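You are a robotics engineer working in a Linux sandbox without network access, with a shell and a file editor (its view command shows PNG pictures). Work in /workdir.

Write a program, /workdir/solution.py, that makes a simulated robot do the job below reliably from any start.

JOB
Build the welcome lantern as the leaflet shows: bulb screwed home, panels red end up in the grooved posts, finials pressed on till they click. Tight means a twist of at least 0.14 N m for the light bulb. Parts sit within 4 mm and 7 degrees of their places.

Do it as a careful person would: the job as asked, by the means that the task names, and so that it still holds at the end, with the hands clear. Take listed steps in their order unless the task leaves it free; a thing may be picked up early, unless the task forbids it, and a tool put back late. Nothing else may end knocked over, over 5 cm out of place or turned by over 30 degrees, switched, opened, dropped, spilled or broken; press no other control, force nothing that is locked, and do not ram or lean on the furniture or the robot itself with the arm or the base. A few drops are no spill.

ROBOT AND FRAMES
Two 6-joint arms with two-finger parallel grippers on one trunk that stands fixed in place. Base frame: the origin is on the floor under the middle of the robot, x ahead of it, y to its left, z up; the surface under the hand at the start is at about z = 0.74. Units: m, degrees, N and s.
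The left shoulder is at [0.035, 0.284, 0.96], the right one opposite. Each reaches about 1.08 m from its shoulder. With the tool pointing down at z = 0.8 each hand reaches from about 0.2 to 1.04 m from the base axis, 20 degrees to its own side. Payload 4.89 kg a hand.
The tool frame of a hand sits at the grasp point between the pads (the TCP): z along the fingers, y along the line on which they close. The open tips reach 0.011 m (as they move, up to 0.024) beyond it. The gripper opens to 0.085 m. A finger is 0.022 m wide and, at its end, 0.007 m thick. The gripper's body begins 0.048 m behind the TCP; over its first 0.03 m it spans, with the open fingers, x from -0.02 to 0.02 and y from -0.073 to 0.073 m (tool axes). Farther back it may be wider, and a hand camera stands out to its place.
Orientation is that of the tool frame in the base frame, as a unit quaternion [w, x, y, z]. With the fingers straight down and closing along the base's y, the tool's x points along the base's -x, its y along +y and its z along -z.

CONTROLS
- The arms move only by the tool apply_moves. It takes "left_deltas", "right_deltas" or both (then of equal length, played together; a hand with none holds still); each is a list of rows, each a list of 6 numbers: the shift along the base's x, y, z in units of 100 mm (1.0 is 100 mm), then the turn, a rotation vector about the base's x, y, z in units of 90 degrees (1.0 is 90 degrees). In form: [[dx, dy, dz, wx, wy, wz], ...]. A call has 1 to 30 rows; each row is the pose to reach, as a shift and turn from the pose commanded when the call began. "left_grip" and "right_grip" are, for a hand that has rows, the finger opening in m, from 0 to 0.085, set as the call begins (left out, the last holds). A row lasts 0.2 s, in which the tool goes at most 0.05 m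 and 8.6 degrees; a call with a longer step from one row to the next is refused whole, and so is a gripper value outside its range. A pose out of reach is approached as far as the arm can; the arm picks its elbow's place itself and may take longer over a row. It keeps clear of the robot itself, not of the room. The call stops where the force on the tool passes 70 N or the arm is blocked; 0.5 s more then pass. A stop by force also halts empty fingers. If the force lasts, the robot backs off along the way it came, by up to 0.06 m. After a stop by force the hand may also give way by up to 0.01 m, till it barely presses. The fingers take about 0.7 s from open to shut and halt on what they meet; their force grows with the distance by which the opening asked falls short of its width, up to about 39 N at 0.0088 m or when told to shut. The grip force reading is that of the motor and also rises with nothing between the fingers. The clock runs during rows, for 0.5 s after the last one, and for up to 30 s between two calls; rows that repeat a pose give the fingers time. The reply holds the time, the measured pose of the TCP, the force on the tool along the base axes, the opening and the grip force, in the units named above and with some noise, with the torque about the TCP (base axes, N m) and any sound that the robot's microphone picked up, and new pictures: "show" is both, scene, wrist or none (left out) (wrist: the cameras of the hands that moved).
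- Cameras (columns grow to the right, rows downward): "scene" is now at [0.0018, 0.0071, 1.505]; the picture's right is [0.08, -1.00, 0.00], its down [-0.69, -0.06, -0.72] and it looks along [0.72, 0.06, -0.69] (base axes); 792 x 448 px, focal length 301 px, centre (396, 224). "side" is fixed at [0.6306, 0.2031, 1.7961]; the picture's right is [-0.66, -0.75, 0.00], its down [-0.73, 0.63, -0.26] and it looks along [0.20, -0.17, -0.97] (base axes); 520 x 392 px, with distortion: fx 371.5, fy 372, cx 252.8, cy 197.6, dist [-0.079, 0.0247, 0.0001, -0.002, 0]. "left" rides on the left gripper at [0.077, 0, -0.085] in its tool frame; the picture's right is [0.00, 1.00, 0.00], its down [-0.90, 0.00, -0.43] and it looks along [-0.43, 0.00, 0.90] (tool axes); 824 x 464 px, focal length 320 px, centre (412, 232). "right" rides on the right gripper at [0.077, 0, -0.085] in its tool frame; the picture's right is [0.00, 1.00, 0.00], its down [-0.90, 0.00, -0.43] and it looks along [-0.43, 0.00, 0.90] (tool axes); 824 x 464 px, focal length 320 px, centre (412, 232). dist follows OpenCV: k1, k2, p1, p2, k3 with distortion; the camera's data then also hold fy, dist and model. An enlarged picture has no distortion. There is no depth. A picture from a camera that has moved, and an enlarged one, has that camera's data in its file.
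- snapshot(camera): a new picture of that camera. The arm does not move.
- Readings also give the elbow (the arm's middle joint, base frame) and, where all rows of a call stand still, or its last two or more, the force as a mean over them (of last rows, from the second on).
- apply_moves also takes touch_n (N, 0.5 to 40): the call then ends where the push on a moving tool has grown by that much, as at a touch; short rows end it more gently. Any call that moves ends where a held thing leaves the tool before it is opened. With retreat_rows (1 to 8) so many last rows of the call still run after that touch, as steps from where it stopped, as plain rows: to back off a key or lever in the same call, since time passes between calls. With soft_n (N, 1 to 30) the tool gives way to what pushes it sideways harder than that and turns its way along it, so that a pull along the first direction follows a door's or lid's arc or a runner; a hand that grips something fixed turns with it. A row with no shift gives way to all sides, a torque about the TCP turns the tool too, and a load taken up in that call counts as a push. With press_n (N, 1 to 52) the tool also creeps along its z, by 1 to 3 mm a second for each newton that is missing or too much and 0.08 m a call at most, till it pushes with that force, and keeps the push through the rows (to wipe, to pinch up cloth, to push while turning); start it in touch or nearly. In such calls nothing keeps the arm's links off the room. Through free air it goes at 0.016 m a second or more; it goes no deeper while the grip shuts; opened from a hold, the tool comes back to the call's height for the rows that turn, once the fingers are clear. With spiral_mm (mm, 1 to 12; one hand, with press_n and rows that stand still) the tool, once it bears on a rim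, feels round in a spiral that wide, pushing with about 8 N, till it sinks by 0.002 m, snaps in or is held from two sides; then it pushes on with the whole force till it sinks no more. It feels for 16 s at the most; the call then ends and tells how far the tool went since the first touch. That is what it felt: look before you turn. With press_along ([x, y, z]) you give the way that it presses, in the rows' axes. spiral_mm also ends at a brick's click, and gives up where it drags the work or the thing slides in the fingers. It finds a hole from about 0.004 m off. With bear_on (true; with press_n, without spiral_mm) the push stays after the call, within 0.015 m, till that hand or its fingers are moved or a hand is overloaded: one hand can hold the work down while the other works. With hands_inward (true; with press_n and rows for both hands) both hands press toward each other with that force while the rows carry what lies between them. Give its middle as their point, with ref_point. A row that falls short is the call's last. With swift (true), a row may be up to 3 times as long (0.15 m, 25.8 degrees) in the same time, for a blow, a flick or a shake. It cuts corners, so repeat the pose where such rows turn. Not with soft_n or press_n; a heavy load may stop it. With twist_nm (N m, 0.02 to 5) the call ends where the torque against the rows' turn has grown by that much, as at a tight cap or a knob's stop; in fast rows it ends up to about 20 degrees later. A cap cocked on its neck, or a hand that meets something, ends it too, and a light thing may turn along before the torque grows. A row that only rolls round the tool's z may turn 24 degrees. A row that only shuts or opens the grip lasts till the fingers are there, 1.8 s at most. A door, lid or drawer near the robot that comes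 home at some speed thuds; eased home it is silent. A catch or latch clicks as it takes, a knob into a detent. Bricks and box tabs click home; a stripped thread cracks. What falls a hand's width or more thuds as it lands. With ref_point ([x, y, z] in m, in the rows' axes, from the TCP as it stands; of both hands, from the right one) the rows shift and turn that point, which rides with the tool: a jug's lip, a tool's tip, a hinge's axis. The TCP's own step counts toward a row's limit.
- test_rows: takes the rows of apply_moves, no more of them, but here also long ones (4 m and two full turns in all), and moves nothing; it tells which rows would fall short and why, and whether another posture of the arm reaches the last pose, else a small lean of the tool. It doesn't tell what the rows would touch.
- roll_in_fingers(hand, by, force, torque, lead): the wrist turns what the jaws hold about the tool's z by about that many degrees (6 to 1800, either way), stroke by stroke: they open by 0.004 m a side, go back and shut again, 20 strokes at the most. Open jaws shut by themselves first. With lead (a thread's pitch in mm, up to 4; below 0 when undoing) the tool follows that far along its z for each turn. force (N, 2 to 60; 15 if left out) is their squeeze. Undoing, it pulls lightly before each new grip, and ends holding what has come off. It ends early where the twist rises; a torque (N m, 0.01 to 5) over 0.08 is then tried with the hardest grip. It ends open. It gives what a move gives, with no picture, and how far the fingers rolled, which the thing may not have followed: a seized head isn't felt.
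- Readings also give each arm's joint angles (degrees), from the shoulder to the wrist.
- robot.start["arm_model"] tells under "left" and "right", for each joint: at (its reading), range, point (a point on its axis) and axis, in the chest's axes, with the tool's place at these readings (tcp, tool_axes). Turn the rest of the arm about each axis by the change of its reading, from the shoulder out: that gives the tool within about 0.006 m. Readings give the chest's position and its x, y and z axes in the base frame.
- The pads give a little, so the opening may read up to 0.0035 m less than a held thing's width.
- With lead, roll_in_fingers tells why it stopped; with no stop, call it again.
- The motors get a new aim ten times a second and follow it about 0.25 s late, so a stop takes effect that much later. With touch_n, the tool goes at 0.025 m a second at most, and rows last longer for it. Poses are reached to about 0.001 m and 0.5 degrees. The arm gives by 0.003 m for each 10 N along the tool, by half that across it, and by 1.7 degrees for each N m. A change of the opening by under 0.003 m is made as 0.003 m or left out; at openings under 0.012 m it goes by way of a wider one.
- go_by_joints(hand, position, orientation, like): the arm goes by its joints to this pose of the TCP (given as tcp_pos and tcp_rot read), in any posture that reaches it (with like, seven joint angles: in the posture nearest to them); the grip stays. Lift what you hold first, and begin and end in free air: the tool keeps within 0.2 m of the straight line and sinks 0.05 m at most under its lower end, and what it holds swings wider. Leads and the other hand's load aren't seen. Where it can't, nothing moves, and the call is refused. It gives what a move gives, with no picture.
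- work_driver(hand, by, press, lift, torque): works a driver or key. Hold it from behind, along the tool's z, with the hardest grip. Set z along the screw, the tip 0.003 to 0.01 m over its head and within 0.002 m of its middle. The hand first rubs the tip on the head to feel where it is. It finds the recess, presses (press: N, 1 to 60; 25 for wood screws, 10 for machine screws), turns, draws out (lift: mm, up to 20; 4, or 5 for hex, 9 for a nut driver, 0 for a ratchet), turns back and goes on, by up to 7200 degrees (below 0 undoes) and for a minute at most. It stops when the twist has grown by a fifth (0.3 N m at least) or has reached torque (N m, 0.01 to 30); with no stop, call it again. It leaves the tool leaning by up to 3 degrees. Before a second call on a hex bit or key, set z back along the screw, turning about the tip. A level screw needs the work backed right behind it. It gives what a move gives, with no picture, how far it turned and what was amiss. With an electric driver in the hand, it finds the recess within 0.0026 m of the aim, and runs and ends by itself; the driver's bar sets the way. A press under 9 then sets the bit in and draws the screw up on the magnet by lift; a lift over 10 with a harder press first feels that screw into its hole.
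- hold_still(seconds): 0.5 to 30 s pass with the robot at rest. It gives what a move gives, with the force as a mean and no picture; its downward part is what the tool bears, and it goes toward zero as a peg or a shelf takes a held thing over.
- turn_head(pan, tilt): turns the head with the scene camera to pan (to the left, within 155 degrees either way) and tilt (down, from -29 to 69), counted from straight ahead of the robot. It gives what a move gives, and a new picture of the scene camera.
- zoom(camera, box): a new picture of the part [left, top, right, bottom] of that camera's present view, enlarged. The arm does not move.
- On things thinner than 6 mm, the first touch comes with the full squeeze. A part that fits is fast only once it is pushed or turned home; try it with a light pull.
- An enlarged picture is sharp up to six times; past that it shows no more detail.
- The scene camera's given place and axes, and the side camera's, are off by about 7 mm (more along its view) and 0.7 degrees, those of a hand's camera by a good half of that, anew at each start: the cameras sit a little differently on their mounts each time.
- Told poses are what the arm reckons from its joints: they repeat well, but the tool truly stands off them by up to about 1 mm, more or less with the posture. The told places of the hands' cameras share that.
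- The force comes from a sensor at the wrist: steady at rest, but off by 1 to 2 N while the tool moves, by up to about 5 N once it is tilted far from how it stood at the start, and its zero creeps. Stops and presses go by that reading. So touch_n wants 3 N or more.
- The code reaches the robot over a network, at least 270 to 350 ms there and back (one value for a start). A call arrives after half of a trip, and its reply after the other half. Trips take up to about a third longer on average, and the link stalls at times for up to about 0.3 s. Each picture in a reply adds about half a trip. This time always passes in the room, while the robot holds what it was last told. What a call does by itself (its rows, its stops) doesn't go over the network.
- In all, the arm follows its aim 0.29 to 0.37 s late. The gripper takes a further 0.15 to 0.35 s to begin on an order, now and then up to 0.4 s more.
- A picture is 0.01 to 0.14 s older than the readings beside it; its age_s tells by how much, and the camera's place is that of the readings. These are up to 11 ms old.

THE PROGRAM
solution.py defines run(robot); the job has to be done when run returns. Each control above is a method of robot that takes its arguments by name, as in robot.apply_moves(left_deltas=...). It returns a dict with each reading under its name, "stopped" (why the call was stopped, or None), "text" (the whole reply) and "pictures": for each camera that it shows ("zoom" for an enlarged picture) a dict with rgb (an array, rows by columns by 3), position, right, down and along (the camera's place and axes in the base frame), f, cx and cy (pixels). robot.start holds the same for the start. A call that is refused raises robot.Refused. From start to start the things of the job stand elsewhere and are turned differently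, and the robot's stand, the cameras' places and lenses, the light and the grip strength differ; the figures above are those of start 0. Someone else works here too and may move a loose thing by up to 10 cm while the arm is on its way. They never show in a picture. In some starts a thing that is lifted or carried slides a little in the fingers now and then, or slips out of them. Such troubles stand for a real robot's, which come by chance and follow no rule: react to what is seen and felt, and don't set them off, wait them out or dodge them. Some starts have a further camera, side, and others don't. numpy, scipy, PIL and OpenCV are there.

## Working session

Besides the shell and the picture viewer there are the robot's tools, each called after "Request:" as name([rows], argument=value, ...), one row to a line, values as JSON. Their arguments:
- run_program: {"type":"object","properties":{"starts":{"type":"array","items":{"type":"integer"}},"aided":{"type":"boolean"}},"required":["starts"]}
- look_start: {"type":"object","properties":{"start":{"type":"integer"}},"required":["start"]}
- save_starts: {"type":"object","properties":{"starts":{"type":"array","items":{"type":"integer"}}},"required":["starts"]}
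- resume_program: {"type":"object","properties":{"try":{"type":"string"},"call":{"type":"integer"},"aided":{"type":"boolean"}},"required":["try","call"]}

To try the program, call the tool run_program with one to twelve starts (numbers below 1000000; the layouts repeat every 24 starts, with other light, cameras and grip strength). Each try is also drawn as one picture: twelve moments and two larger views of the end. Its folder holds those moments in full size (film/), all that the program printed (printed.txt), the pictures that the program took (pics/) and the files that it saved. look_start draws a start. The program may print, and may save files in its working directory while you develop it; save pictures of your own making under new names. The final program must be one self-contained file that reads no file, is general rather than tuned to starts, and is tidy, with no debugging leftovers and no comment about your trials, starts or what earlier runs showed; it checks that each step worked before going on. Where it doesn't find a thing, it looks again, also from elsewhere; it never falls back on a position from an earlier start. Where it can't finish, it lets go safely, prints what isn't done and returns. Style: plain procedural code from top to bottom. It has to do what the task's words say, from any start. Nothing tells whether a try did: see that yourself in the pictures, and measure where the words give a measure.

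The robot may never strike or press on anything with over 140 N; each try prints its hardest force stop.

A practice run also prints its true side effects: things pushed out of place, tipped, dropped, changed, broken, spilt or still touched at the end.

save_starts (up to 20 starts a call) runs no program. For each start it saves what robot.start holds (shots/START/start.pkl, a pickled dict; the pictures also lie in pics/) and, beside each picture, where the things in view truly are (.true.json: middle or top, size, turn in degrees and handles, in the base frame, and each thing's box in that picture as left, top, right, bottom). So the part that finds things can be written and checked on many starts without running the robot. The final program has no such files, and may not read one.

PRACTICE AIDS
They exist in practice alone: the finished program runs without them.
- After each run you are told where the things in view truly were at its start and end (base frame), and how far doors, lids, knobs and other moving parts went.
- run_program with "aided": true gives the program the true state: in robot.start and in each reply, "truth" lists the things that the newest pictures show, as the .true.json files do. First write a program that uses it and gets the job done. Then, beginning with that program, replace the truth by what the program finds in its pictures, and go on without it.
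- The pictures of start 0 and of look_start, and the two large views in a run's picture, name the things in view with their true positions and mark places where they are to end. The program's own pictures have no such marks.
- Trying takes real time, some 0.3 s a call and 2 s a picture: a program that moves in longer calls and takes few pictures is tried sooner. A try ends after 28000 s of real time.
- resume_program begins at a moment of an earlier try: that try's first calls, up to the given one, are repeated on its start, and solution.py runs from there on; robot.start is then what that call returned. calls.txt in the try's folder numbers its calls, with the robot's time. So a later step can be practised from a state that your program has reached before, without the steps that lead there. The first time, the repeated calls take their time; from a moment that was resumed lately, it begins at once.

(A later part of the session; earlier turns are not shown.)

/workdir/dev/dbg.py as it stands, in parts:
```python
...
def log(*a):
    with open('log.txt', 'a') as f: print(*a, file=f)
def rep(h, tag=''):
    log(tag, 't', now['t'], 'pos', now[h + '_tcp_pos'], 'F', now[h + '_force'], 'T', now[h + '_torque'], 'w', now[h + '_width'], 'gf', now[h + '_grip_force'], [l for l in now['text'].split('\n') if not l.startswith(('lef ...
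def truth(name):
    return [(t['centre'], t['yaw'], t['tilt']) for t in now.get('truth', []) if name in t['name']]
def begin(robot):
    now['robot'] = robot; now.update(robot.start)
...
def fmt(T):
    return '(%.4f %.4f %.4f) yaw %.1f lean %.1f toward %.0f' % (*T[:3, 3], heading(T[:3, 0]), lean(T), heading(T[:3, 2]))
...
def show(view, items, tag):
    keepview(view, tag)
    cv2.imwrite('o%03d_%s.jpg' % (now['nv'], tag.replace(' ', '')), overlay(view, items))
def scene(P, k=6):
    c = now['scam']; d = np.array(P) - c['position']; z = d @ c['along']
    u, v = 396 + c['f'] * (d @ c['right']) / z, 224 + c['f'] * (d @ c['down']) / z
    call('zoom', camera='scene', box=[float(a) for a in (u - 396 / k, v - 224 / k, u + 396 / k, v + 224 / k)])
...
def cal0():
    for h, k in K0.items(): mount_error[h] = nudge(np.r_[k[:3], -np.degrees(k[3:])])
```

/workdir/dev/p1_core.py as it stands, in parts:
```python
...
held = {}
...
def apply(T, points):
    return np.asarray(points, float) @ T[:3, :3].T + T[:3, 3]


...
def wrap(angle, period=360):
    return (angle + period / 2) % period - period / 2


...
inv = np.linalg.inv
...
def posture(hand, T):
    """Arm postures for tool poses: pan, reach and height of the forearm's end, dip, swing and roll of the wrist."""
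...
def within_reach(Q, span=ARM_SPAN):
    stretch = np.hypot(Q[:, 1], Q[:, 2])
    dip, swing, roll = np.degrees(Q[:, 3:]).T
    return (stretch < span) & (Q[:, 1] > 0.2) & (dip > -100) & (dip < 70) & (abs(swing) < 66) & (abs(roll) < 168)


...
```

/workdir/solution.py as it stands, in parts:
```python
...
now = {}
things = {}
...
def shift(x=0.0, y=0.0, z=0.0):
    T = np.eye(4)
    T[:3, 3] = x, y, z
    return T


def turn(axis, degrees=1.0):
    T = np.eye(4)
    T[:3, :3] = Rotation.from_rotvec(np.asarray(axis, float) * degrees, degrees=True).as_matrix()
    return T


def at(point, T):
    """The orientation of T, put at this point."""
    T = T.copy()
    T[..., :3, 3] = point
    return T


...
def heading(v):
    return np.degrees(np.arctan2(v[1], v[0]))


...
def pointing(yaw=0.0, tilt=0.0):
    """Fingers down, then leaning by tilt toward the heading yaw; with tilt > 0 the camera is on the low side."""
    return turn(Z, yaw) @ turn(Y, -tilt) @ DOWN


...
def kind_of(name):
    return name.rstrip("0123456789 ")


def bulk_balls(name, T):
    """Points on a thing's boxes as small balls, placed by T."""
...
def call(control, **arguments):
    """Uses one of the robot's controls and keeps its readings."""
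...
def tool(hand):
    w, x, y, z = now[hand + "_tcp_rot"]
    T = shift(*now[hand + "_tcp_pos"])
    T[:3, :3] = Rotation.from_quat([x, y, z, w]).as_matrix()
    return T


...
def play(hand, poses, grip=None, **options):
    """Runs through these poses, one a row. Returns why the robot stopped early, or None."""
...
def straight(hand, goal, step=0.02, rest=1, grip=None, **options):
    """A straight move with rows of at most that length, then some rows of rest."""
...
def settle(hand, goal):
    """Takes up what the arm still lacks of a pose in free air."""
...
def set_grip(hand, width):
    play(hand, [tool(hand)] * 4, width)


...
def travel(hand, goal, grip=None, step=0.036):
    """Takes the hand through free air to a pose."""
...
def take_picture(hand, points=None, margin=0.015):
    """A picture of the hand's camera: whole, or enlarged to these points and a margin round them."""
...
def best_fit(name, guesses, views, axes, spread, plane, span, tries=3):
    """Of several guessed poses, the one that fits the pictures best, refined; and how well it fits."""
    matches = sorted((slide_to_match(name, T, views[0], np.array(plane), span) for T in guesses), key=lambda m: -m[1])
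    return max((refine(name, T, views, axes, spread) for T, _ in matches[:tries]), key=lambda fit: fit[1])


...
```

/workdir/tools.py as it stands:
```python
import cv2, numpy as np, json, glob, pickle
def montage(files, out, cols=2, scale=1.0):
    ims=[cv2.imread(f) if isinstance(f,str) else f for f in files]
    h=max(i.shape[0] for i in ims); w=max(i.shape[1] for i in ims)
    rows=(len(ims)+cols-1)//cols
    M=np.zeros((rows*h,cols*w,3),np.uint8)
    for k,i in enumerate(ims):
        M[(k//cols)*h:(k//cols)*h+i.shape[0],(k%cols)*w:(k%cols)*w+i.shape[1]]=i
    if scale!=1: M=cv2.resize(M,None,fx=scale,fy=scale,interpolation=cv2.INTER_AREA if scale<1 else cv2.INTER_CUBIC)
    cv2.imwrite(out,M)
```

```bash
cd /workdir && ls runs/007_start0 runs/007_start0/pics && cat runs/007_start0/log.txt | cut -c1-330 && python3 -c "
from tools import *
montage(['runs/007_start0/pics/072_zoom.png','runs/007_start0/pics/079_zoom.png','runs/007_start0/pics/082_zoom.png'],'pics/m_a.png',2)"
```

```text
runs/007_start0:
calls.txt
film
film.png
log.txt
o001_ring.jpg
o002_base.jpg
o003_ring.jpg
o004_bulb.jpg
o005_bulb.jpg
pics
printed.txt
solution.py
v001_ring.pkl
v002_base.pkl
v003_ring.pkl
v004_bulb.pkl
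v005_bulb.pkl

runs/007_start0/pics:
000_left.json
000_left.png
000_right.json
000_right.png
000_scene.json
000_scene.png
000_side.json
000_side.png
018_zoom.json
018_zoom.png
030_zoom.json
030_zoom.png
031_zoom.json
031_zoom.png
059_zoom.json
059_zoom.png
071_zoom.json
071_zoom.png
072_zoom.json
072_zoom.png
079_zoom.json
079_zoom.png
082_zoom.json
082_zoom.png
touch 0 t 14.9 pos [0.6599, -0.45, 0.764] F [0.5, -0.3, 0.7] T [0.08, 0.07, 0.01] w 0.02 gf 0.1 ["stopped in row 25 (right hand): the force on the tool changed by as much as was asked; the commanded pose now lies on the row's line, as far along as the tool got"]
 t 16.3 pos [0.66, -0.45, 0.764] F [0.3, -0.6, 0.4] T [0.1, 0.06, 0.01] w 0.02 gf 0.1 []
touch 45 t 32.1 pos [0.6599, -0.4503, 0.7648] F [-2.5, -1.1, 1.2] T [0.1, -0.21, -0.06] w 0.02 gf 0.1 ["stopped in row 24 (right hand): the force on the tool changed by as much as was asked; the commanded pose now lies on the row's line, as far along as the tool got"]
 t 33.5 pos [0.6599, -0.4503, 0.7648] F [-2.7, -1.1, 1.1] T [0.06, -0.17, -0.08] w 0.02 gf 0.1 []
ring (0.6338 -0.2371 0.7400) yaw -0.5 lean 0.0 toward 0 0.74 [([0.634, -0.237, 0.747], -141.0, 0)]
at ring t 49.5 pos [0.6331, -0.237, 0.7626] F [0.8, -0.7, 0.6] T [0.12, 0.11, 0.0] w 0.0757 gf 0.0 []
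closed t 52.1 pos [0.6331, -0.2369, 0.7627] F [0.7, -0.6, 0.2] T [0.09, 0.1, 0.0] w 0.0475 gf 37.4 []
lifted t 53.7 pos [0.6343, -0.2367, 0.8026] F [-0.4, -0.8, -0.7] T [0.14, -0.06, -0.03] w 0.0475 gf 38.2 []
base (0.7509 -0.0009 0.7700) yaw 62.1 lean 0.0 toward 0 0.95 [([0.751, -0.001, 0.768], -118.0, 0)]
ring (0.7498 -0.0015 0.8311) yaw -0.1 lean 0.4 toward -101 0.9 [([0.75, -0.001, 0.837], -141.0, 0)]
(0.7507 -0.0012 0.8302) yaw -0.1 lean 0.4 toward -108
ring down t 69.1 pos [0.7507, -0.0012, 0.7928] F [-0.5, 0.2, 0.3] T [-0.02, -0.1, -0.01] w 0.0475 gf 37.8 ["stopped in row 18 (right hand): the force on the tool changed by as much as was asked; the commanded pose now lies on the row's line, as far along as the tool got"]
[ 0.7500195  -0.00083815  0.7927    ]
at bulb t 88.1 pos [0.9382, 0.1482, 0.7716] F [-0.4, 0.3, 0.3] T [-0.02, -0.02, 0.0] w 0.0651 gf 0.0 []
closed t 90.7 pos [0.9383, 0.1483, 0.7719] F [0.0, 0.6, 0.7] T [-0.05, 0.03, -0.02] w 0.04 gf 38.5 []
lifted t 92.5 pos [0.9307, 0.1594, 0.8191] F [-0.1, 0.4, -0.1] T [-0.05, 0.01, -0.04] w 0.04 gf 38.4 []
bulb down t 107.6 pos [0.7018, 0.4877, 0.7719] F [0.0, -0.2, 0.9] T [0.03, -0.02, 0.0] w 0.04 gf 38.4 ["stopped in row 18 (left hand): the force on the tool changed by as much as was asked; the commanded pose now lies on the row's line, as far along as the tool got"]
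bulb (0.7004 0.4899 0.7605) yaw 139.4 lean 72.0 toward 139 0.84 [([0.711, 0.481, 0.756], -68.0, 72)]
at bulb t 125.8 pos [0.6961, 0.4931, 0.766] F [-2.1, 1.5, 0.9] T [-0.09, -0.13, 0.0] w 0.0651 gf 0.0 []
closed t 128.2 pos [0.696, 0.4932, 0.7661] F [-2.0, 1.6, 1.1] T [-0.11, -0.08, -0.03] w 0.04 gf 38.4 []
lifted t 129.9 pos [0.6963, 0.4932, 0.8164] F [-1.3, 1.2, 0.4] T [-0.09, -0.08, -0.05] w 0.04 gf 38.7 []
bulb (0.7509 -0.0005 0.8652) yaw -30.0 lean 0.5 toward 140 0.83 [([0.751, 0.0, 0.851], 141.0, 0)]
(0.7511 -0.0008 0.8653) yaw -29.7 lean 0.3 toward 92
bulb in t 146.8 pos [0.7475, 0.0013, 0.845] F [-1.1, 1.6, 0.0] T [-0.17, -0.1, -0.07] w 0.04 gf 39.1 ["stopped in row 13 (left hand): the force on the tool changed by as much as was asked; the commanded pose now lies on the row's line, as far along as the tool got"]
[0.74793116 0.00114553 0.85245055]
[([0.751, -0.001, 0.823], 141.0, 0)]
open t 149.4 pos [0.7482, 0.0011, 0.8452] F [-1.1, 1.4, -0.1] T [-0.17, -0.12, -0.05] w 0.0651 gf 0.0 []
[([0.751, -0.001, 0.823], 141.0, 0)]
```

View /workdir/start0/pics/000_scene.png

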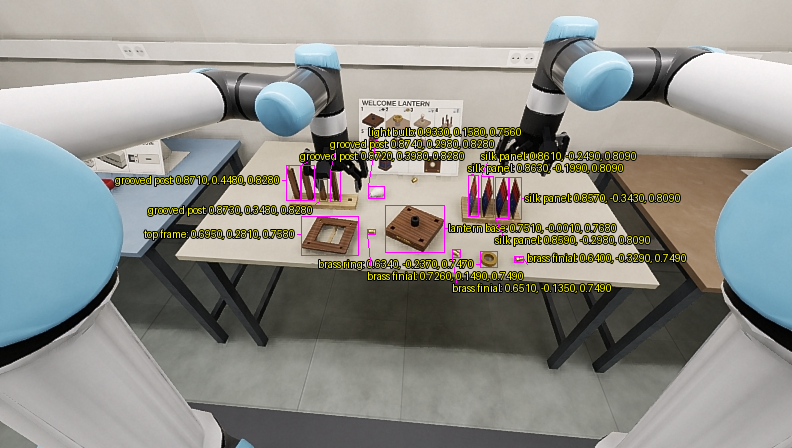

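View /workdir/pics/m_a.png

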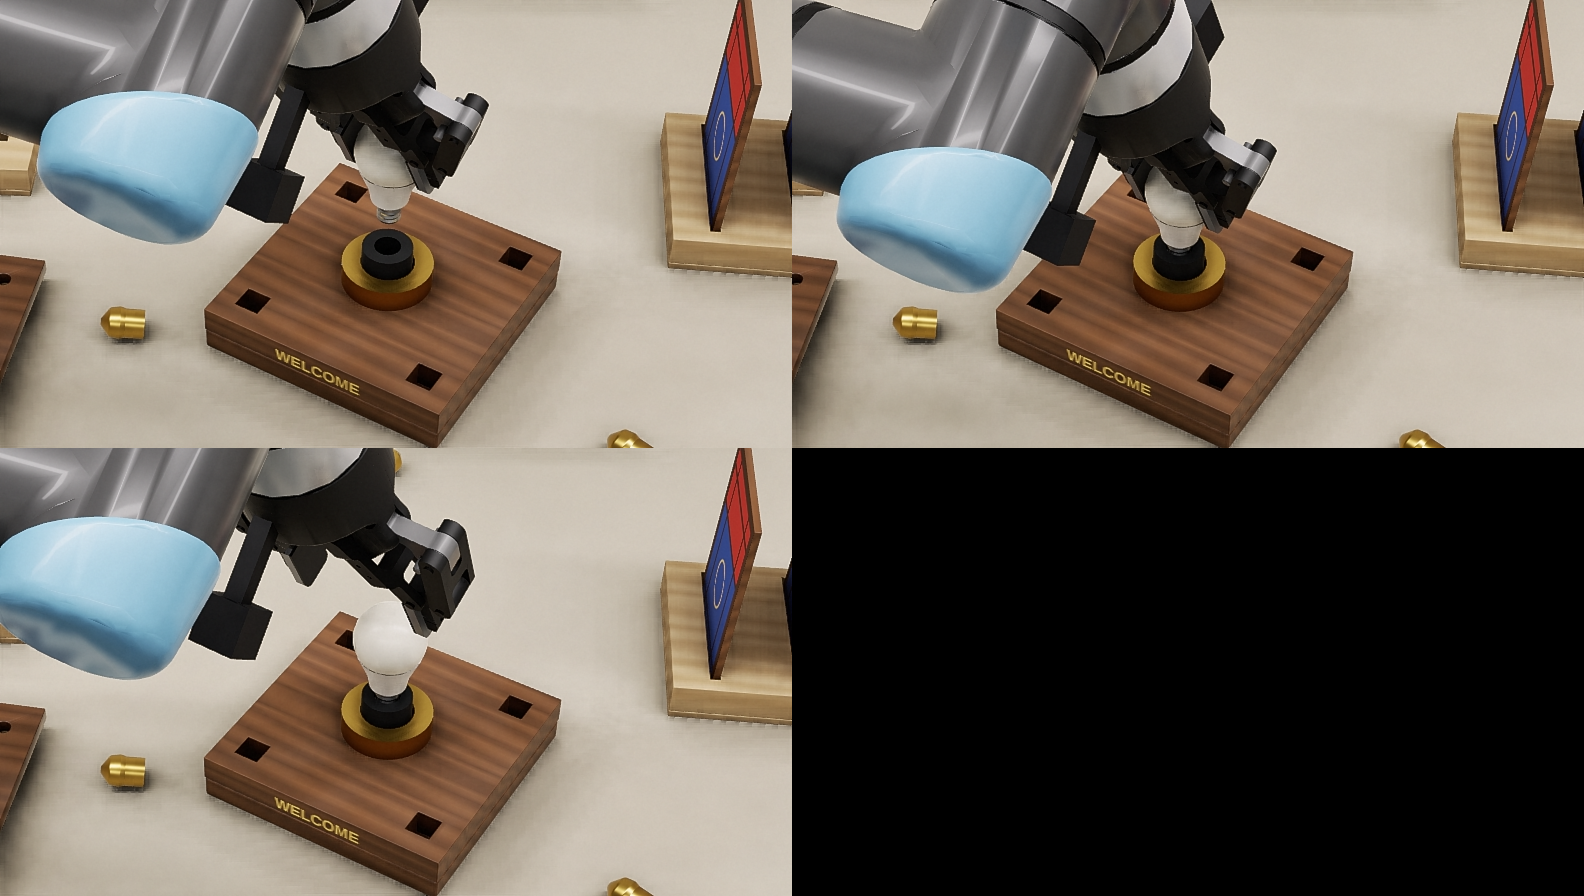

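```bash
cd /workdir && cat runs/007_start0/calls.txt | cut -c1-140 | tail -8; python3 -c "
import json
for t in json.load(open('shots/0/pics/000_scene.true.json')) if True else []: print(t)
" 2>&1 | cut -c1-260 | head -30; ls shots/0 shots/0/pics; nproc
```

```text
55 140.6 s apply_moves
56 142.0 s apply_moves
57 143.4 s apply_moves
58 146.8 s apply_moves
59 147.1 s zoom
60 149.4 s apply_moves
61 151.2 s apply_moves
62 151.5 s zoom
time_s
things
shots/0:
pics
start.pkl

shots/0/pics:
000_left.json
000_left.png
000_left.true.json
000_right.json
000_right.png
000_right.true.json
000_scene.json
000_scene.png
000_scene.true.json
000_side.json
000_side.png
000_side.true.json
2
```

```bash
cd /workdir && cat > dev/build.sh <<'EOF'
#!/bin/bash
# usage: dev/build.sh eN   -> core pieces + dbg + experiment
cd /workdir; cat dev/p[0-9]_*.py dev/dbg.py dev/$1.py > solution.py; python3 -c "import ast;ast.parse(open('solution.py').read())"
EOF
chmod +x dev/build.sh
cat > dev/e6.py <<'EOF'
I4 = np.eye(4); FLAT = (.01, .01, 0, 0, 0, 10)
def look(h, name, guesses, spread=FLAT, span=0.01, plane=(X, Y), axes=I4, margin=0.012):
    v = take_picture(h, bulk_balls(name, guesses[0])[:, :3], margin)
    T, s = best_fit(name, guesses, [v], axes, spread, plane, span); log(name, fmt(T), round(s, 2), truth(kind_of(name)) if 'fin' not in name else ''); show(v, [(name, T)], name)
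    return T
def run(robot):
    begin(robot); cal0()
    now['scam'] = dict(position=np.array([0.0018, 0.0071, 1.505]), right=np.array([.08, -.997, 0]), down=np.array([-.691, -.056, -.72]), along=np.array([.718, .058, -.693]), f=301)
    B = things['base'] = at((.7509, -.0009, .77), turn(Z, 62.1)); things['ring'] = at(B[:3, 3], I4)
    things['frame'] = at((.695, .281, .762), turn(Z, 83.6))
    for i, y in enumerate((.298, .348, .398, .448)): things[f'post {i}'] = shift(.874 - i * .001, y, .892)
    for i, y in enumerate((-.199, -.249, -.298, -.343)): things[f'panel {i}'] = shift(.86, y, .873)
    things['bulb'] = at(B[:3, 3] + .068 * Z, I4)
    h = 'left'
    G = at(B[:3, 3] + (.068 + 0.004) * Z, pointing(-20))
    travel(h, shift(0, 0, .06) @ G, grip=0.06)
    look(h, 'bulb', [things['bulb']], spread=(.003, .003, .004, 3, 3, 0), span=.003)
    straight(h, shift(0, 0, .02) @ G); settle(h, shift(0, 0, .02) @ G); straight(h, G, step=0.004, touch_n=5); rep(h, 'at bulb')
    for k in range(4):
        r = call('roll_in_fingers', hand=h, by=540, force=15, torque=0.2, lead=2.8); rep(h, 'rolled'); log({k: v for k, v in r.items() if not k.startswith(('left', 'right', 'truth', 'text', 'pictures'))})
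        scene(B[:3, 3] + .06 * Z); log(truth('bulb'), truth('base'))
        if r['stopped']: break
    straight(h, shift(0, 0, .06) @ tool(h))
    look(h, 'bulb', [shift(0, 0, -.007) @ things['bulb']], spread=(.003, .003, .006, 3, 3, 0), span=.007, plane=(Z, Y))
    look(h, 'base', [B])
EOF
dev/build.sh e6
```

```text
(no output)
```

Request:
resume_program(try="007_start0", call=62, aided=true)

```text
start 0: the program ran to its end; ended at 263 s after 14 calls; force stops 0; side effects: none; picture: runs/008_start0/film.png
truly, at the start (base frame, m): lantern base middle [0.751, -0.001, 0.768], turned -118.0 degrees; brass ring middle [0.634, -0.237, 0.747], turned -141.0 degrees; grooved post middle [0.871, 0.448, 0.828], turned -89.0 degrees; silk panel middle [0.863, -0.199, 0.809], turned -2.0 degrees; grooved post middle [0.872, 0.398, 0.828], turned 1.0 degrees; silk panel middle [0.861, -0.249, 0.809], turned -2.0 degrees; grooved post middle [0.873, 0.348, 0.828], turned -89.0 degrees; silk panel middle [0.859, -0.298, 0.809], turned -2.0 degrees; grooved post middle [0.874, 0.298, 0.828], turned 91.0 degrees; silk panel middle [0.857, -0.343, 0.809], turned -2.0 degrees; top frame middle [0.695, 0.281, 0.758], turned -96.0 degrees; light bulb middle [0.933, 0.158, 0.756], turned 88.0 degrees; brass finial middle [0.726, 0.149, 0.749], turned -85.0 degrees; brass finial middle [1.037, 0.008, 0.749], turned 134.0 degrees; brass finial middle [0.651, -0.135, 0.749], turned -126.0 degrees; brass finial middle [0.64, -0.329, 0.749], turned -75.0 degrees
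truly, at the end (base frame, m): lantern base middle [0.751, -0.001, 0.768], turned -118.0 degrees; brass ring middle [0.751, -0.001, 0.777], turned -141.0 degrees; grooved post middle [0.871, 0.448, 0.828], turned -89.0 degrees; silk panel middle [0.863, -0.199, 0.809], turned -2.0 degrees; grooved post middle [0.872, 0.398, 0.828], turned 1.0 degrees; silk panel middle [0.861, -0.249, 0.809], turned -2.0 degrees; grooved post middle [0.873, 0.348, 0.828], turned -89.0 degrees; silk panel middle [0.859, -0.298, 0.809], turned -2.0 degrees; grooved post middle [0.874, 0.298, 0.828], turned 91.0 degrees; silk panel middle [0.857, -0.343, 0.809], turned -2.0 degrees; top frame middle [0.695, 0.281, 0.758], turned -96.0 degrees; light bulb middle [0.751, -0.001, 0.815], turned 147.0 degrees; brass finial middle [0.726, 0.149, 0.749], turned -85.0 degrees; brass finial middle [1.037, 0.008, 0.749], turned 134.0 degrees; brass finial middle [0.651, -0.135, 0.749], turned -126.0 degrees; brass finial middle [0.64, -0.329, 0.749], turned -75.0 degrees
```

```bash
cd /workdir && cat runs/008_start0/log.txt | cut -c1-600; ls runs/008_start0/pics; cat runs/008_start0/printed.txt
```

```text
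bulb (0.7500 -0.0006 0.8389) yaw -0.0 lean 0.1 toward -111 0.91 [([0.751, -0.001, 0.823], 141.0, 0)]
at bulb t 163.4 pos [0.7506, -0.0012, 0.8422] F [-0.1, 0.7, 0.0] T [-0.1, 0.0, 0.0] w 0.0605 gf 0.1 []
rolled t 207.6 pos [0.7505, -0.0007, 0.8399] F [-0.5, 0.5, 0.3] T [-0.08, -0.07, -0.01] w 0.0581 gf 0.1 ['fingers rolled: 540.0', 'strokes: 5']
{'stopped': None, 't': 207.6, 'chest position': [0.0, 0.0001, 0.9599], 'chest axes': [[1.0, 0.0, 0.0], [0.0, 1.0, 0.0], [0.0, 0.0, 1.0]], 'head pan, tilt': [4.6, 43.9], 'fingers rolled': 540.0, 'strokes': 5}
[([0.751, -0.001, 0.819], -39.0, 0)] [([0.751, -0.001, 0.768], -118.0, 0)]
rolled t 259.5 pos [0.7505, -0.0007, 0.8374] F [-0.2, 0.6, 0.1] T [-0.08, -0.03, -0.01] w 0.0581 gf 0.1 ['fingers rolled: 510.0', 'strokes: 6', 'stopped: the twist at the wrist rose to the torque asked for']
{'stopped': 'the twist at the wrist rose to the torque asked for', 't': 259.5, 'chest position': [0.0, 0.0001, 0.9599], 'chest axes': [[1.0, 0.0, 0.0], [0.0, 1.0, 0.0], [0.0, 0.0, 1.0]], 'head pan, tilt': [4.6, 43.9], 'fingers rolled': 510.0, 'strokes': 6}
[([0.751, -0.001, 0.815], 147.0, 0)] [([0.751, -0.001, 0.768], -118.0, 0)]
bulb (0.7501 -0.0007 0.8306) yaw -0.0 lean 0.2 toward 89 0.91 [([0.751, -0.001, 0.815], 147.0, 0)]
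base (0.7506 -0.0008 0.7700) yaw 62.0 lean 0.0 toward 0 0.95 [([0.751, -0.001, 0.768], -118.0, 0)]
083_zoom.json
083_zoom.png
085_zoom.json
085_zoom.png
095_zoom.json
095_zoom.png
098_zoom.json
098_zoom.png
100_zoom.json
100_zoom.png
101_zoom.json
101_zoom.png
```

```bash
cd /workdir && tail -15 runs/008_start0/calls.txt | cut -c1-100
cat > dev/ecommon.py <<'EOF'
I4 = np.eye(4); FLAT = (.01, .01, 0, 0, 0, 10)
def look(h, name, guesses, spread=FLAT, span=0.01, plane=(X, Y), axes=I4, margin=0.012):
    v = take_picture(h, bulk_balls(name, guesses[0])[:, :3], margin)
    T, s = best_fit(name, guesses, [v], axes, spread, plane, span); log(name, fmt(T), round(s, 2), sorted(truth(kind_of(name)), key=lambda t: np.linalg.norm(t[0] - T[:3, 3]))[:1]); show(v, [(name, T)], name)
    return T
def setup0(robot):
    begin(robot); cal0()
    now['scam'] = dict(position=np.array([0.0018, 0.0071, 1.505]), right=np.array([.08, -.997, 0]), down=np.array([-.691, -.056, -.72]), along=np.array([.718, .058, -.693]), f=301)
    B = things['base'] = at((.7508, -.0009, .77), turn(Z, 62.1)); things['ring'] = at(B[:3, 3], I4)
    things['frame'] = at((.695, .281, .762), turn(Z, 83.6))
    for i, (y, a) in enumerate(((.298, 91), (.348, -89), (.398, 1), (.448, -89))): things[f'post {i}'] = at((.874 - i * .001, y, .892), turn(Z, a))
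    for i, y in enumerate((-.199, -.249, -.298, -.343)): things[f'panel {i}'] = at((.863 - .002 * i, y, .873), turn(Z, -2))
    things['bulb'] = at(B[:3, 3] + .0606 * Z, I4)
    return B
EOF
cat > dev/build.sh <<'EOF'
#!/bin/bash
# usage: dev/build.sh eN   -> core pieces + dbg + experiment
cd /workdir; cat dev/p[0-9]_*.py dev/dbg.py $(for e in "$@"; do echo dev/$e.py; done) > solution.py; python3 -c "import ast;ast.parse(open('solution.py').read())"
EOF
cat > dev/e7.py <<'EOF'
def run(robot):
    B = setup0(robot); h = 'left'
    G = at(B[:3, 3] + (.0606 + 0.004) * Z, pointing(-20))
    straight(h, shift(0, 0, .02) @ G); settle(h, shift(0, 0, .02) @ G); straight(h, G, step=0.004, touch_n=5); rep(h, 'at bulb')
    set_grip(h, 0); rep(h)
    for k in range(1, 16):
        play(h, [tool(h) @ turn(Z, 1.5)] * 2); rep(h, 'yaw %.1f' % heading(-tool(h)[:3, 0])); 
    look(h, 'base', [B])
EOF
dev/build.sh ecommon e7
```

```text
62 151.5 s zoom
63 154.5 s apply_moves
64 154.8 s zoom
65 156.8 s apply_moves
66 158.2 s apply_moves
67 159.6 s apply_moves
68 161.0 s apply_moves
69 163.4 s apply_moves
70 207.6 s roll_in_fingers
71 207.9 s zoom
72 259.5 s roll_in_fingers
73 259.8 s zoom
74 261.8 s apply_moves
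75 262.1 s zoom
76 262.6 s zoom
```

Request:
resume_program(try="008_start0", call=76, aided=true)

```text
start 0: the program ran to its end; ended at 295 s after 22 calls; force stops 0; side effects: wl bulb is still touched; picture: runs/009_start0/film.png
truly, at the start (base frame, m): lantern base middle [0.751, -0.001, 0.768], turned -118.0 degrees; brass ring middle [0.634, -0.237, 0.747], turned -141.0 degrees; grooved post middle [0.871, 0.448, 0.828], turned -89.0 degrees; silk panel middle [0.863, -0.199, 0.809], turned -2.0 degrees; grooved post middle [0.872, 0.398, 0.828], turned 1.0 degrees; silk panel middle [0.861, -0.249, 0.809], turned -2.0 degrees; grooved post middle [0.873, 0.348, 0.828], turned -89.0 degrees; silk panel middle [0.859, -0.298, 0.809], turned -2.0 degrees; grooved post middle [0.874, 0.298, 0.828], turned 91.0 degrees; silk panel middle [0.857, -0.343, 0.809], turned -2.0 degrees; top frame middle [0.695, 0.281, 0.758], turned -96.0 degrees; light bulb middle [0.933, 0.158, 0.756], turned 88.0 degrees; brass finial middle [0.726, 0.149, 0.749], turned -85.0 degrees; brass finial middle [1.037, 0.008, 0.749], turned 134.0 degrees; brass finial middle [0.651, -0.135, 0.749], turned -126.0 degrees; brass finial middle [0.64, -0.329, 0.749], turned -75.0 degrees
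truly, at the end (base frame, m): lantern base middle [0.75, 0.0, 0.768], turned -120.0 degrees; brass ring middle [0.75, -0.001, 0.777], turned -143.0 degrees; grooved post middle [0.871, 0.448, 0.828], turned -89.0 degrees; silk panel middle [0.863, -0.199, 0.809], turned -2.0 degrees; grooved post middle [0.872, 0.398, 0.828], turned 1.0 degrees; silk panel middle [0.861, -0.249, 0.809], turned -2.0 degrees; grooved post middle [0.873, 0.348, 0.828], turned -89.0 degrees; silk panel middle [0.859, -0.298, 0.809], turned -2.0 degrees; grooved post middle [0.874, 0.298, 0.828], turned 91.0 degrees; silk panel middle [0.857, -0.343, 0.809], turned -2.0 degrees; top frame middle [0.695, 0.281, 0.758], turned -96.0 degrees; light bulb middle [0.75, 0.0, 0.815], turned 138.0 degrees; brass finial middle [0.726, 0.149, 0.749], turned -85.0 degrees; brass finial middle [1.037, 0.008, 0.749], turned 134.0 degrees; brass finial middle [0.651, -0.135, 0.749], turned -126.0 degrees; brass finial middle [0.64, -0.329, 0.749], turned -75.0 degrees
```

```bash
cd /workdir && cat runs/009_start0/log.txt | cut -c1-200
```

```text
at bulb t 271.2 pos [0.7509, -0.0012, 0.8348] F [-0.1, 0.5, 0.2] T [-0.07, -0.02, -0.01] w 0.0581 gf 0.1 []
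 t 273.6 pos [0.7511, -0.0008, 0.8351] F [-0.2, 0.5, 0.3] T [-0.06, -0.03, -0.01] w 0.0405 gf 38.4 []
yaw -20.7 t 275.0 pos [0.7511, -0.0008, 0.8351] F [-0.2, 0.1, 0.3] T [-0.02, -0.01, 0.26] w 0.0405 gf 38.3 []
yaw -22.4 t 276.4 pos [0.7511, -0.0008, 0.8351] F [-0.2, 0.4, 0.3] T [-0.07, -0.03, 0.26] w 0.0405 gf 38.2 []
yaw -23.9 t 277.8 pos [0.7511, -0.0008, 0.8351] F [-0.3, 0.5, 0.4] T [-0.09, -0.04, 0.25] w 0.0405 gf 38.3 []
yaw -25.4 t 279.2 pos [0.7511, -0.0008, 0.8351] F [-0.5, 0.2, 0.1] T [-0.05, -0.05, 0.23] w 0.0405 gf 38.4 []
yaw -26.2 t 280.6 pos [0.7511, -0.0008, 0.8351] F [0.0, 0.4, 0.1] T [-0.12, 0.0, 0.71] w 0.0405 gf 38.5 []
yaw -27.7 t 282.0 pos [0.7511, -0.0008, 0.8351] F [-0.4, 0.2, 0.4] T [-0.09, -0.05, 0.69] w 0.04 gf 38.3 []
yaw -28.8 t 283.4 pos [0.7512, -0.0008, 0.8351] F [-0.1, 0.4, 0.4] T [-0.13, -0.02, 0.74] w 0.04 gf 38.9 []
yaw -30.6 t 284.8 pos [0.7512, -0.0009, 0.8351] F [0.1, 0.4, 0.6] T [-0.13, 0.01, 0.8] w 0.04 gf 38.7 []
yaw -31.7 t 286.2 pos [0.7512, -0.0009, 0.8351] F [-0.1, 0.4, 0.5] T [-0.12, -0.02, 0.82] w 0.04 gf 38.4 []
yaw -33.5 t 287.6 pos [0.7506, -0.0008, 0.835] F [-0.7, 0.3, 0.2] T [-0.04, -0.08, 0.72] w 0.04 gf 38.8 []
yaw -35.0 t 289.0 pos [0.7506, -0.0008, 0.835] F [-0.3, 0.4, -0.1] T [-0.08, -0.02, 0.77] w 0.0405 gf 38.0 []
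yaw -36.4 t 290.4 pos [0.7506, -0.0008, 0.835] F [-0.2, 0.3, 0.3] T [-0.1, -0.01, 0.77] w 0.0405 gf 38.4 []
yaw -37.9 t 291.8 pos [0.7507, -0.0008, 0.835] F [-0.4, 0.1, 0.3] T [-0.06, -0.05, 0.8] w 0.0405 gf 37.7 []
yaw -39.6 t 293.2 pos [0.7507, -0.0008, 0.835] F [-0.2, 0.1, 0.4] T [-0.07, -0.03, 0.76] w 0.0405 gf 38.0 []
yaw -40.9 t 294.6 pos [0.7507, -0.0008, 0.835] F [-0.5, 0.2, 0.5] T [-0.08, -0.06, 0.72] w 0.0405 gf 37.3 []
base (0.7493 0.0011 0.7700) yaw 60.7 lean 0.0 toward 0 0.49 [([0.75, 0.0, 0.768], -120.0, 0)]
```

```bash
cd /workdir && cat > dev/e8.py <<'EOF'
def run(robot):
    B = setup0(robot); h = 'left'
    for i, off in enumerate((0, .0007, .0015, .003)):
        name = f'post {i}'
        G = at(things[name][:3, 3] - .002 * Z, pointing(1))
        G = G @ turn(Z, 90)
        travel(h, shift(0, 0, .05) @ G, grip=0.04)
        P = look(h, name, [things[name]], spread=(.004, .004, 0, 1.5, 1.5, 4), span=.004)
        G = at(P[:3, 3] - .002 * Z, pointing(wrap(heading(P[:3, 0]) - 91, 90) + 1) @ turn(Z, 90))
        straight(h, shift(0, 0, .03) @ G); settle(h, shift(0, 0, .03) @ G); straight(h, G, step=0.005, touch_n=5); rep(h, 'at post')
        set_grip(h, 0); rep(h, 'closed'); things.pop(name); held[h] = (name, inv(tool(h)) @ P)
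        straight(h, shift(0, 0, .03) @ G, step=.005); rep(h, 'lifted')
        slot = B @ turn(Z, 90 * i) @ shift(-.055, -.055, .13)
        goal = slot @ inv(held[h][1]); log('roll', np.degrees(posture(h, goal)[0, 5]))
        if not within_reach(posture(h, goal))[0]: log('unreachable'); return
        travel(h, shift(0, 0, .03) @ goal); settle(h, shift(0, 0, .03) @ goal)
        Q = look(h, name, [tool(h) @ held[h][1]], axes=tool(h), spread=(.002, .001, .002, .5, 2, 1), plane=(tool(h)[:3, 0], Z), span=.001, margin=.005); log('expected', fmt(tool(h) @ held[h][1]), 'tenon', apply(Q, [0, 0, -.145]).round(4), apply(tool(h) @ held[h][1], [0, 0, -.145]).round(4))
        B = look(h, 'base', [B]); things['base'] = B
        slot = B @ turn(Z, 90 * i) @ shift(-.055, -.055, .13)
        goal = shift(off * .8, off * .6, 0) @ slot @ inv(held[h][1])
        straight(h, shift(0, 0, .018) @ goal); settle(h, shift(0, 0, .018) @ goal)
        straight(h, shift(0, 0, -.003) @ goal, step=0.002, touch_n=4); rep(h, 'down'); log('left', (tool(h)[:3, 3] - goal[:3, 3]).round(4))
        if tool(h)[2, 3] - goal[2, 3] > .002:
            play(h, [tool(h)] * 3, press_n=12, spiral_mm=4); rep(h, 'spiral'); log('left', (tool(h)[:3, 3] - goal[:3, 3]).round(4))
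        scene(slot[:3, 3] - .06 * Z, 4)
        set_grip(h, 0.04); held.pop(h); things[name] = slot
        straight(h, shift(0, 0, .05) @ tool(h))
        look(h, name, [slot], spread=(.002, .002, .002, 1.5, 1.5, 3), span=.002); log('slot', fmt(slot))
EOF
dev/build.sh ecommon e8
```

```text
(no output)
```

Request:
resume_program(try="008_start0", call=76, aided=true)

```text
start 0: the program crashed; ended at 283 s after 10 calls; force stops 0; side effects: none; picture: runs/010_start0/film.png
truly, at the start (base frame, m): lantern base middle [0.751, -0.001, 0.768], turned -118.0 degrees; brass ring middle [0.634, -0.237, 0.747], turned -141.0 degrees; grooved post middle [0.871, 0.448, 0.828], turned -89.0 degrees; silk panel middle [0.863, -0.199, 0.809], turned -2.0 degrees; grooved post middle [0.872, 0.398, 0.828], turned 1.0 degrees; silk panel middle [0.861, -0.249, 0.809], turned -2.0 degrees; grooved post middle [0.873, 0.348, 0.828], turned -89.0 degrees; silk panel middle [0.859, -0.298, 0.809], turned -2.0 degrees; grooved post middle [0.874, 0.298, 0.828], turned 91.0 degrees; silk panel middle [0.857, -0.343, 0.809], turned -2.0 degrees; top frame middle [0.695, 0.281, 0.758], turned -96.0 degrees; light bulb middle [0.933, 0.158, 0.756], turned 88.0 degrees; brass finial middle [0.726, 0.149, 0.749], turned -85.0 degrees; brass finial middle [1.037, 0.008, 0.749], turned 134.0 degrees; brass finial middle [0.651, -0.135, 0.749], turned -126.0 degrees; brass finial middle [0.64, -0.329, 0.749], turned -75.0 degrees
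truly, at the end (base frame, m): lantern base middle [0.751, -0.001, 0.768], turned -118.0 degrees; brass ring middle [0.751, -0.001, 0.777], turned -141.0 degrees; grooved post middle [0.871, 0.448, 0.828], turned -89.0 degrees; silk panel middle [0.863, -0.199, 0.809], turned -2.0 degrees; grooved post middle [0.872, 0.398, 0.828], turned 1.0 degrees; silk panel middle [0.861, -0.249, 0.809], turned -2.0 degrees; grooved post middle [0.873, 0.348, 0.828], turned -89.0 degrees; silk panel middle [0.859, -0.298, 0.809], turned -2.0 degrees; grooved post middle [0.872, 0.161, 0.761], turned -19.0 degrees; silk panel middle [0.857, -0.343, 0.809], turned -2.0 degrees; top frame middle [0.695, 0.281, 0.758], turned -96.0 degrees; light bulb middle [0.751, -0.001, 0.815], turned 147.0 degrees; brass finial middle [0.726, 0.149, 0.749], turned -85.0 degrees; brass finial middle [1.037, 0.008, 0.749], turned 134.0 degrees; brass finial middle [0.651, -0.135, 0.749], turned -126.0 degrees; brass finial middle [0.64, -0.329, 0.749], turned -75.0 degrees
Traceback (most recent call last):
  File "solution.py", line 672, in run
    travel(h, shift(0, 0, .03) @ goal); settle(h, shift(0, 0, .03) @ goal)
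    ~~~~~~^^^^^^^^^^^^^^^^^^^^^^^^^^^^
  File "solution.py", line 328, in travel
    raise Trouble(f"the {hand} hand did not arrive: {stopped}")
<run_path>.Trouble: the left hand did not arrive: stopped in row 5 (left hand): the held thing left the tool; the commanded pose is now the measured one
```

```bash
cd /workdir && cat runs/010_start0/log.txt | cut -c1-300; tail -10 runs/010_start0/calls.txt; ls runs/010_start0/film
```

```text
post 0 (0.8734 0.2984 0.8920) yaw 90.9 lean 0.7 toward 88 0.77 [([0.874, 0.298, 0.828], 91.0, 0)]
at post t 275.6 pos [0.8741, 0.2982, 0.8903] F [-0.1, 0.6, 0.4] T [-0.07, -0.02, 0.0] w 0.04 gf 0.1 []
closed t 278.0 pos [0.8741, 0.2982, 0.8903] F [-0.4, 0.4, 0.5] T [-0.06, -0.04, 0.01] w 0.02 gf 38.8 []
lifted t 280.4 pos [0.8731, 0.299, 0.9199] F [-0.4, 0.9, -0.5] T [-0.11, -0.06, -0.02] w 0.02 gf 39.3 []
roll -91.97730861923377
77 266.8 s apply_moves
78 267.1 s zoom
79 269.0 s apply_moves
80 270.4 s apply_moves
81 271.8 s apply_moves
82 273.2 s apply_moves
83 275.6 s apply_moves
84 278.0 s apply_moves
85 280.4 s apply_moves
86 282.4 s apply_moves
00_262s.png
01_262s.png
02_262s.png
03_278s.png
04_278s.png
05_278s.png
06_278s.png
07_278s.png
08_278s.png
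09_283s.png
10_283s.png
11_283s.png
```

View /workdir/runs/010_start0/film.png

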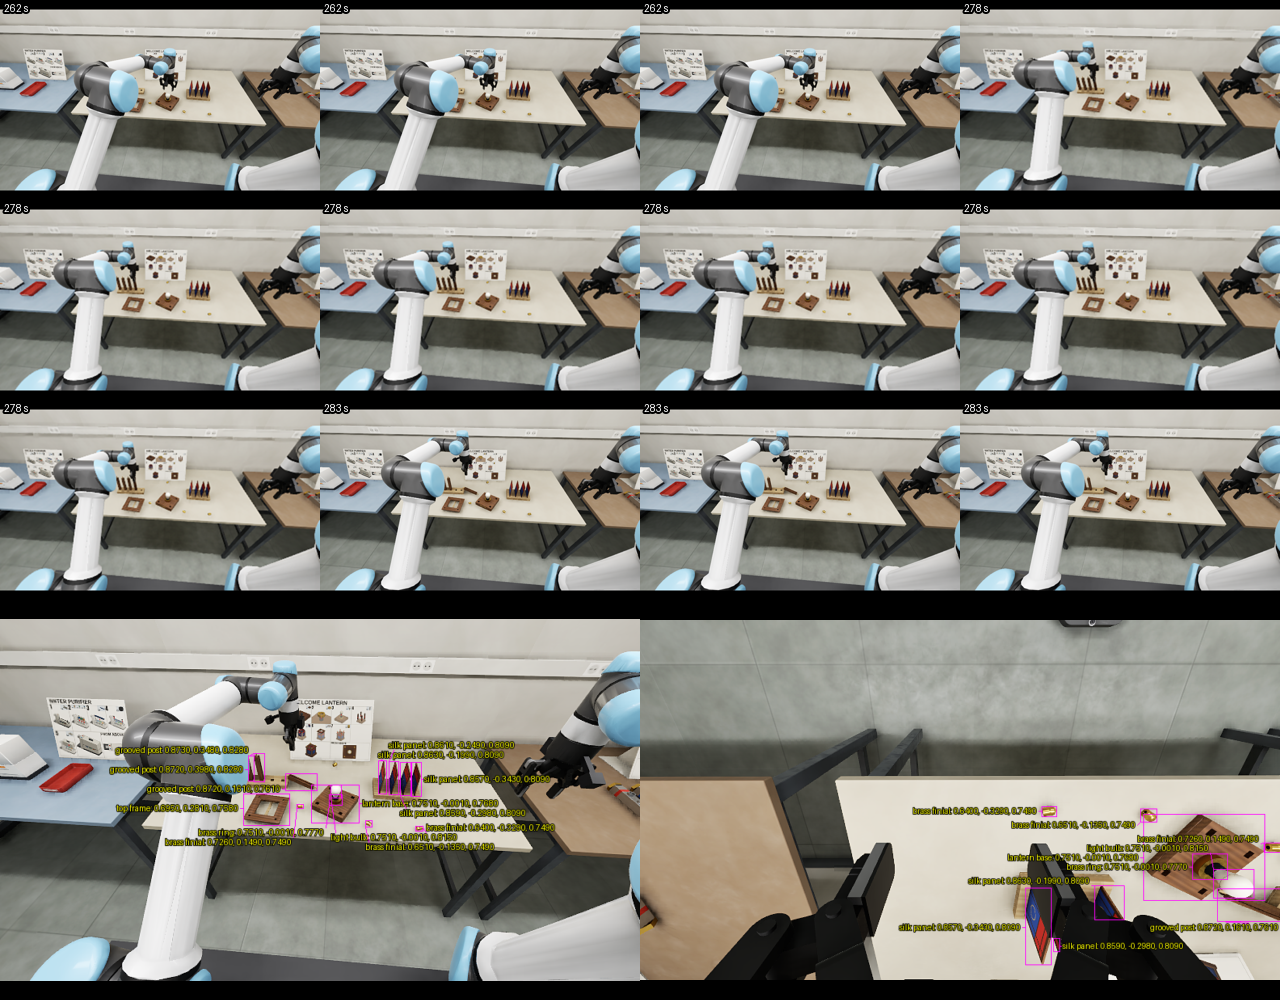

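```bash
cd /workdir
cat > dev/e8.py <<'EOF'
def run(robot):
    B = setup0(robot); h = 'left'
    rep(h, 'resumed')
    things['post 0'] = at((.872, .22, .775), turn(X, -80))
    straight(h, shift(0, 0, .08) @ tool(h), grip=.085)
    travel(h, at((.85, .16, 1.0), pointing(-20)))
    v = take_picture(h); show(v, [], 'fallen')
    v = take_picture(h, np.array([(.872, .16, .76)]), .09); show(v, [], 'fallen'); log(truth('post'))
    scene((.872, .16, .76), 5)
    for i, off in ((1, 0), (2, .001), (3, .0025)):
        name = f'post {i}'
        G = at(things[name][:3, 3] - .002 * Z, pointing(1))
        G = G @ turn(Z, 90)
        travel(h, shift(0, 0, .05) @ G, grip=0.04)
        P = look(h, name, [things[name]], spread=(.004, .004, 0, 1.5, 1.5, 4), span=.004)
        G = at(P[:3, 3] - .002 * Z, pointing(wrap(heading(P[:3, 0]) - 91, 90) + 1) @ turn(Z, 90))
        straight(h, shift(0, 0, .03) @ G); settle(h, shift(0, 0, .03) @ G); straight(h, G, step=0.005, touch_n=5); rep(h, 'at post')
        set_grip(h, 0); rep(h, 'closed'); things.pop(name); held[h] = (name, inv(tool(h)) @ P)
        straight(h, shift(0, 0, .03) @ G, step=.005); rep(h, 'lifted')
        slot = B @ turn(Z, 90 * i) @ shift(-.055, -.055, .13)
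        goal = slot @ inv(held[h][1]); log('roll', np.degrees(posture(h, goal)[0, 5]))
        if not within_reach(posture(h, goal))[0]: log('unreachable'); return
        travel(h, shift(0, 0, .03) @ goal); settle(h, shift(0, 0, .03) @ goal)
        Q = look(h, name, [tool(h) @ held[h][1]], axes=tool(h), spread=(.002, .001, .002, .5, 2, 1), plane=(tool(h)[:3, 0], Z), span=.001, margin=.005); log('expected', fmt(tool(h) @ held[h][1]), 'tenon', apply(Q, [0, 0, -.145]).round(4), apply(tool(h) @ held[h][1], [0, 0, -.145]).round(4))
        B = look(h, 'base', [B]); things['base'] = B
        slot = B @ turn(Z, 90 * i) @ shift(-.055, -.055, .13)
        goal = shift(off * .8, off * .6, 0) @ slot @ inv(held[h][1])
        straight(h, shift(0, 0, .018) @ goal); settle(h, shift(0, 0, .018) @ goal)
        straight(h, shift(0, 0, -.003) @ goal, step=0.002, touch_n=4); rep(h, 'down'); log('left', (tool(h)[:3, 3] - goal[:3, 3]).round(4))
        if tool(h)[2, 3] - goal[2, 3] > .002:
            play(h, [tool(h)] * 3, press_n=12, spiral_mm=4); rep(h, 'spiral'); log('left', (tool(h)[:3, 3] - goal[:3, 3]).round(4))
        scene(slot[:3, 3] - .06 * Z, 4)
        set_grip(h, 0.04); held.pop(h); things[name] = slot
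        straight(h, shift(0, 0, .05) @ tool(h))
        look(h, name, [slot], spread=(.002, .002, .002, 1.5, 1.5, 3), span=.002); log('slot', fmt(slot))
EOF
dev/build.sh ecommon e8
```

```text
(no output)
```

Request:
resume_program(try="010_start0", call=86, aided=true)

```text
start 0: the program ran to its end; ended at 311 s after 14 calls; force stops 0; side effects: wl post3 is still touched; picture: runs/011_start0/film.png
truly, at the start (base frame, m): lantern base middle [0.751, -0.001, 0.768], turned -118.0 degrees; brass ring middle [0.634, -0.237, 0.747], turned -141.0 degrees; grooved post middle [0.871, 0.448, 0.828], turned -89.0 degrees; silk panel middle [0.863, -0.199, 0.809], turned -2.0 degrees; grooved post middle [0.872, 0.398, 0.828], turned 1.0 degrees; silk panel middle [0.861, -0.249, 0.809], turned -2.0 degrees; grooved post middle [0.873, 0.348, 0.828], turned -89.0 degrees; silk panel middle [0.859, -0.298, 0.809], turned -2.0 degrees; grooved post middle [0.874, 0.298, 0.828], turned 91.0 degrees; silk panel middle [0.857, -0.343, 0.809], turned -2.0 degrees; top frame middle [0.695, 0.281, 0.758], turned -96.0 degrees; light bulb middle [0.933, 0.158, 0.756], turned 88.0 degrees; brass finial middle [0.726, 0.149, 0.749], turned -85.0 degrees; brass finial middle [1.037, 0.008, 0.749], turned 134.0 degrees; brass finial middle [0.651, -0.135, 0.749], turned -126.0 degrees; brass finial middle [0.64, -0.329, 0.749], turned -75.0 degrees
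truly, at the end (base frame, m): lantern base middle [0.751, -0.001, 0.768], turned -118.0 degrees; brass ring middle [0.751, -0.001, 0.777], turned -141.0 degrees; grooved post middle [0.871, 0.448, 0.828], turned -89.0 degrees; silk panel middle [0.863, -0.199, 0.809], turned -2.0 degrees; grooved post middle [0.872, 0.398, 0.828], turned 1.0 degrees; silk panel middle [0.861, -0.249, 0.809], turned -2.0 degrees; grooved post middle [0.872, 0.348, 0.858], turned -89.0 degrees; silk panel middle [0.859, -0.298, 0.809], turned -2.0 degrees; grooved post middle [0.774, -0.075, 0.836], turned 62.0 degrees; silk panel middle [0.857, -0.343, 0.809], turned -2.0 degrees; top frame middle [0.695, 0.281, 0.758], turned -96.0 degrees; light bulb middle [0.751, -0.001, 0.815], turned 147.0 degrees; brass finial middle [0.726, 0.149, 0.749], turned -85.0 degrees; brass finial middle [1.037, 0.008, 0.749], turned 134.0 degrees; brass finial middle [0.651, -0.135, 0.749], turned -126.0 degrees; brass finial middle [0.64, -0.329, 0.749], turned -75.0 degrees
```

```bash
cd /workdir && cat runs/011_start0/log.txt | cut -c1-300; tail -16 runs/011_start0/calls.txt; cat runs/011_start0/printed.txt
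```

```text
resumed t 285.5 pos [0.7742, -0.0761, 0.9281] F [-0.5, 0.9, 0.0] T [-0.14, -0.08, -0.01] w 0.02 gf 38.8 []
[([0.871, 0.448, 0.828], -89.0, 0), ([0.872, 0.398, 0.828], 1.0, 0), ([0.873, 0.348, 0.828], -89.0, 0), ([0.774, -0.075, 0.836], 62.0, 0)]
post 1 (0.8726 0.3483 0.8920) yaw -88.8 lean 0.7 toward 92 0.89 [([0.873, 0.348, 0.828], -89.0, 0)]
at post t 305.9 pos [0.8724, 0.3486, 0.8893] F [-0.4, 0.6, 0.4] T [-0.1, -0.04, 0.0] w 0.0407 gf 0.1 []
closed t 308.3 pos [0.8724, 0.3486, 0.8894] F [-0.2, 0.6, 0.8] T [-0.09, -0.06, 0.01] w 0.02 gf 38.5 []
lifted t 310.9 pos [0.8726, 0.3482, 0.9196] F [-0.5, 0.8, -0.7] T [-0.12, -0.08, 0.01] w 0.02 gf 38.9 []
roll 170.89318705015668
unreachable
85 280.4 s apply_moves
86 285.5 s apply_moves
87 287.5 s apply_moves
88 291.9 s apply_moves
89 292.2 s snapshot
90 292.7 s zoom
91 293.2 s zoom
92 296.9 s apply_moves
93 297.2 s zoom
94 299.1 s apply_moves
95 300.5 s apply_moves
96 301.9 s apply_moves
97 303.3 s apply_moves
98 305.9 s apply_moves
99 308.3 s apply_moves
100 310.9 s apply_moves
```

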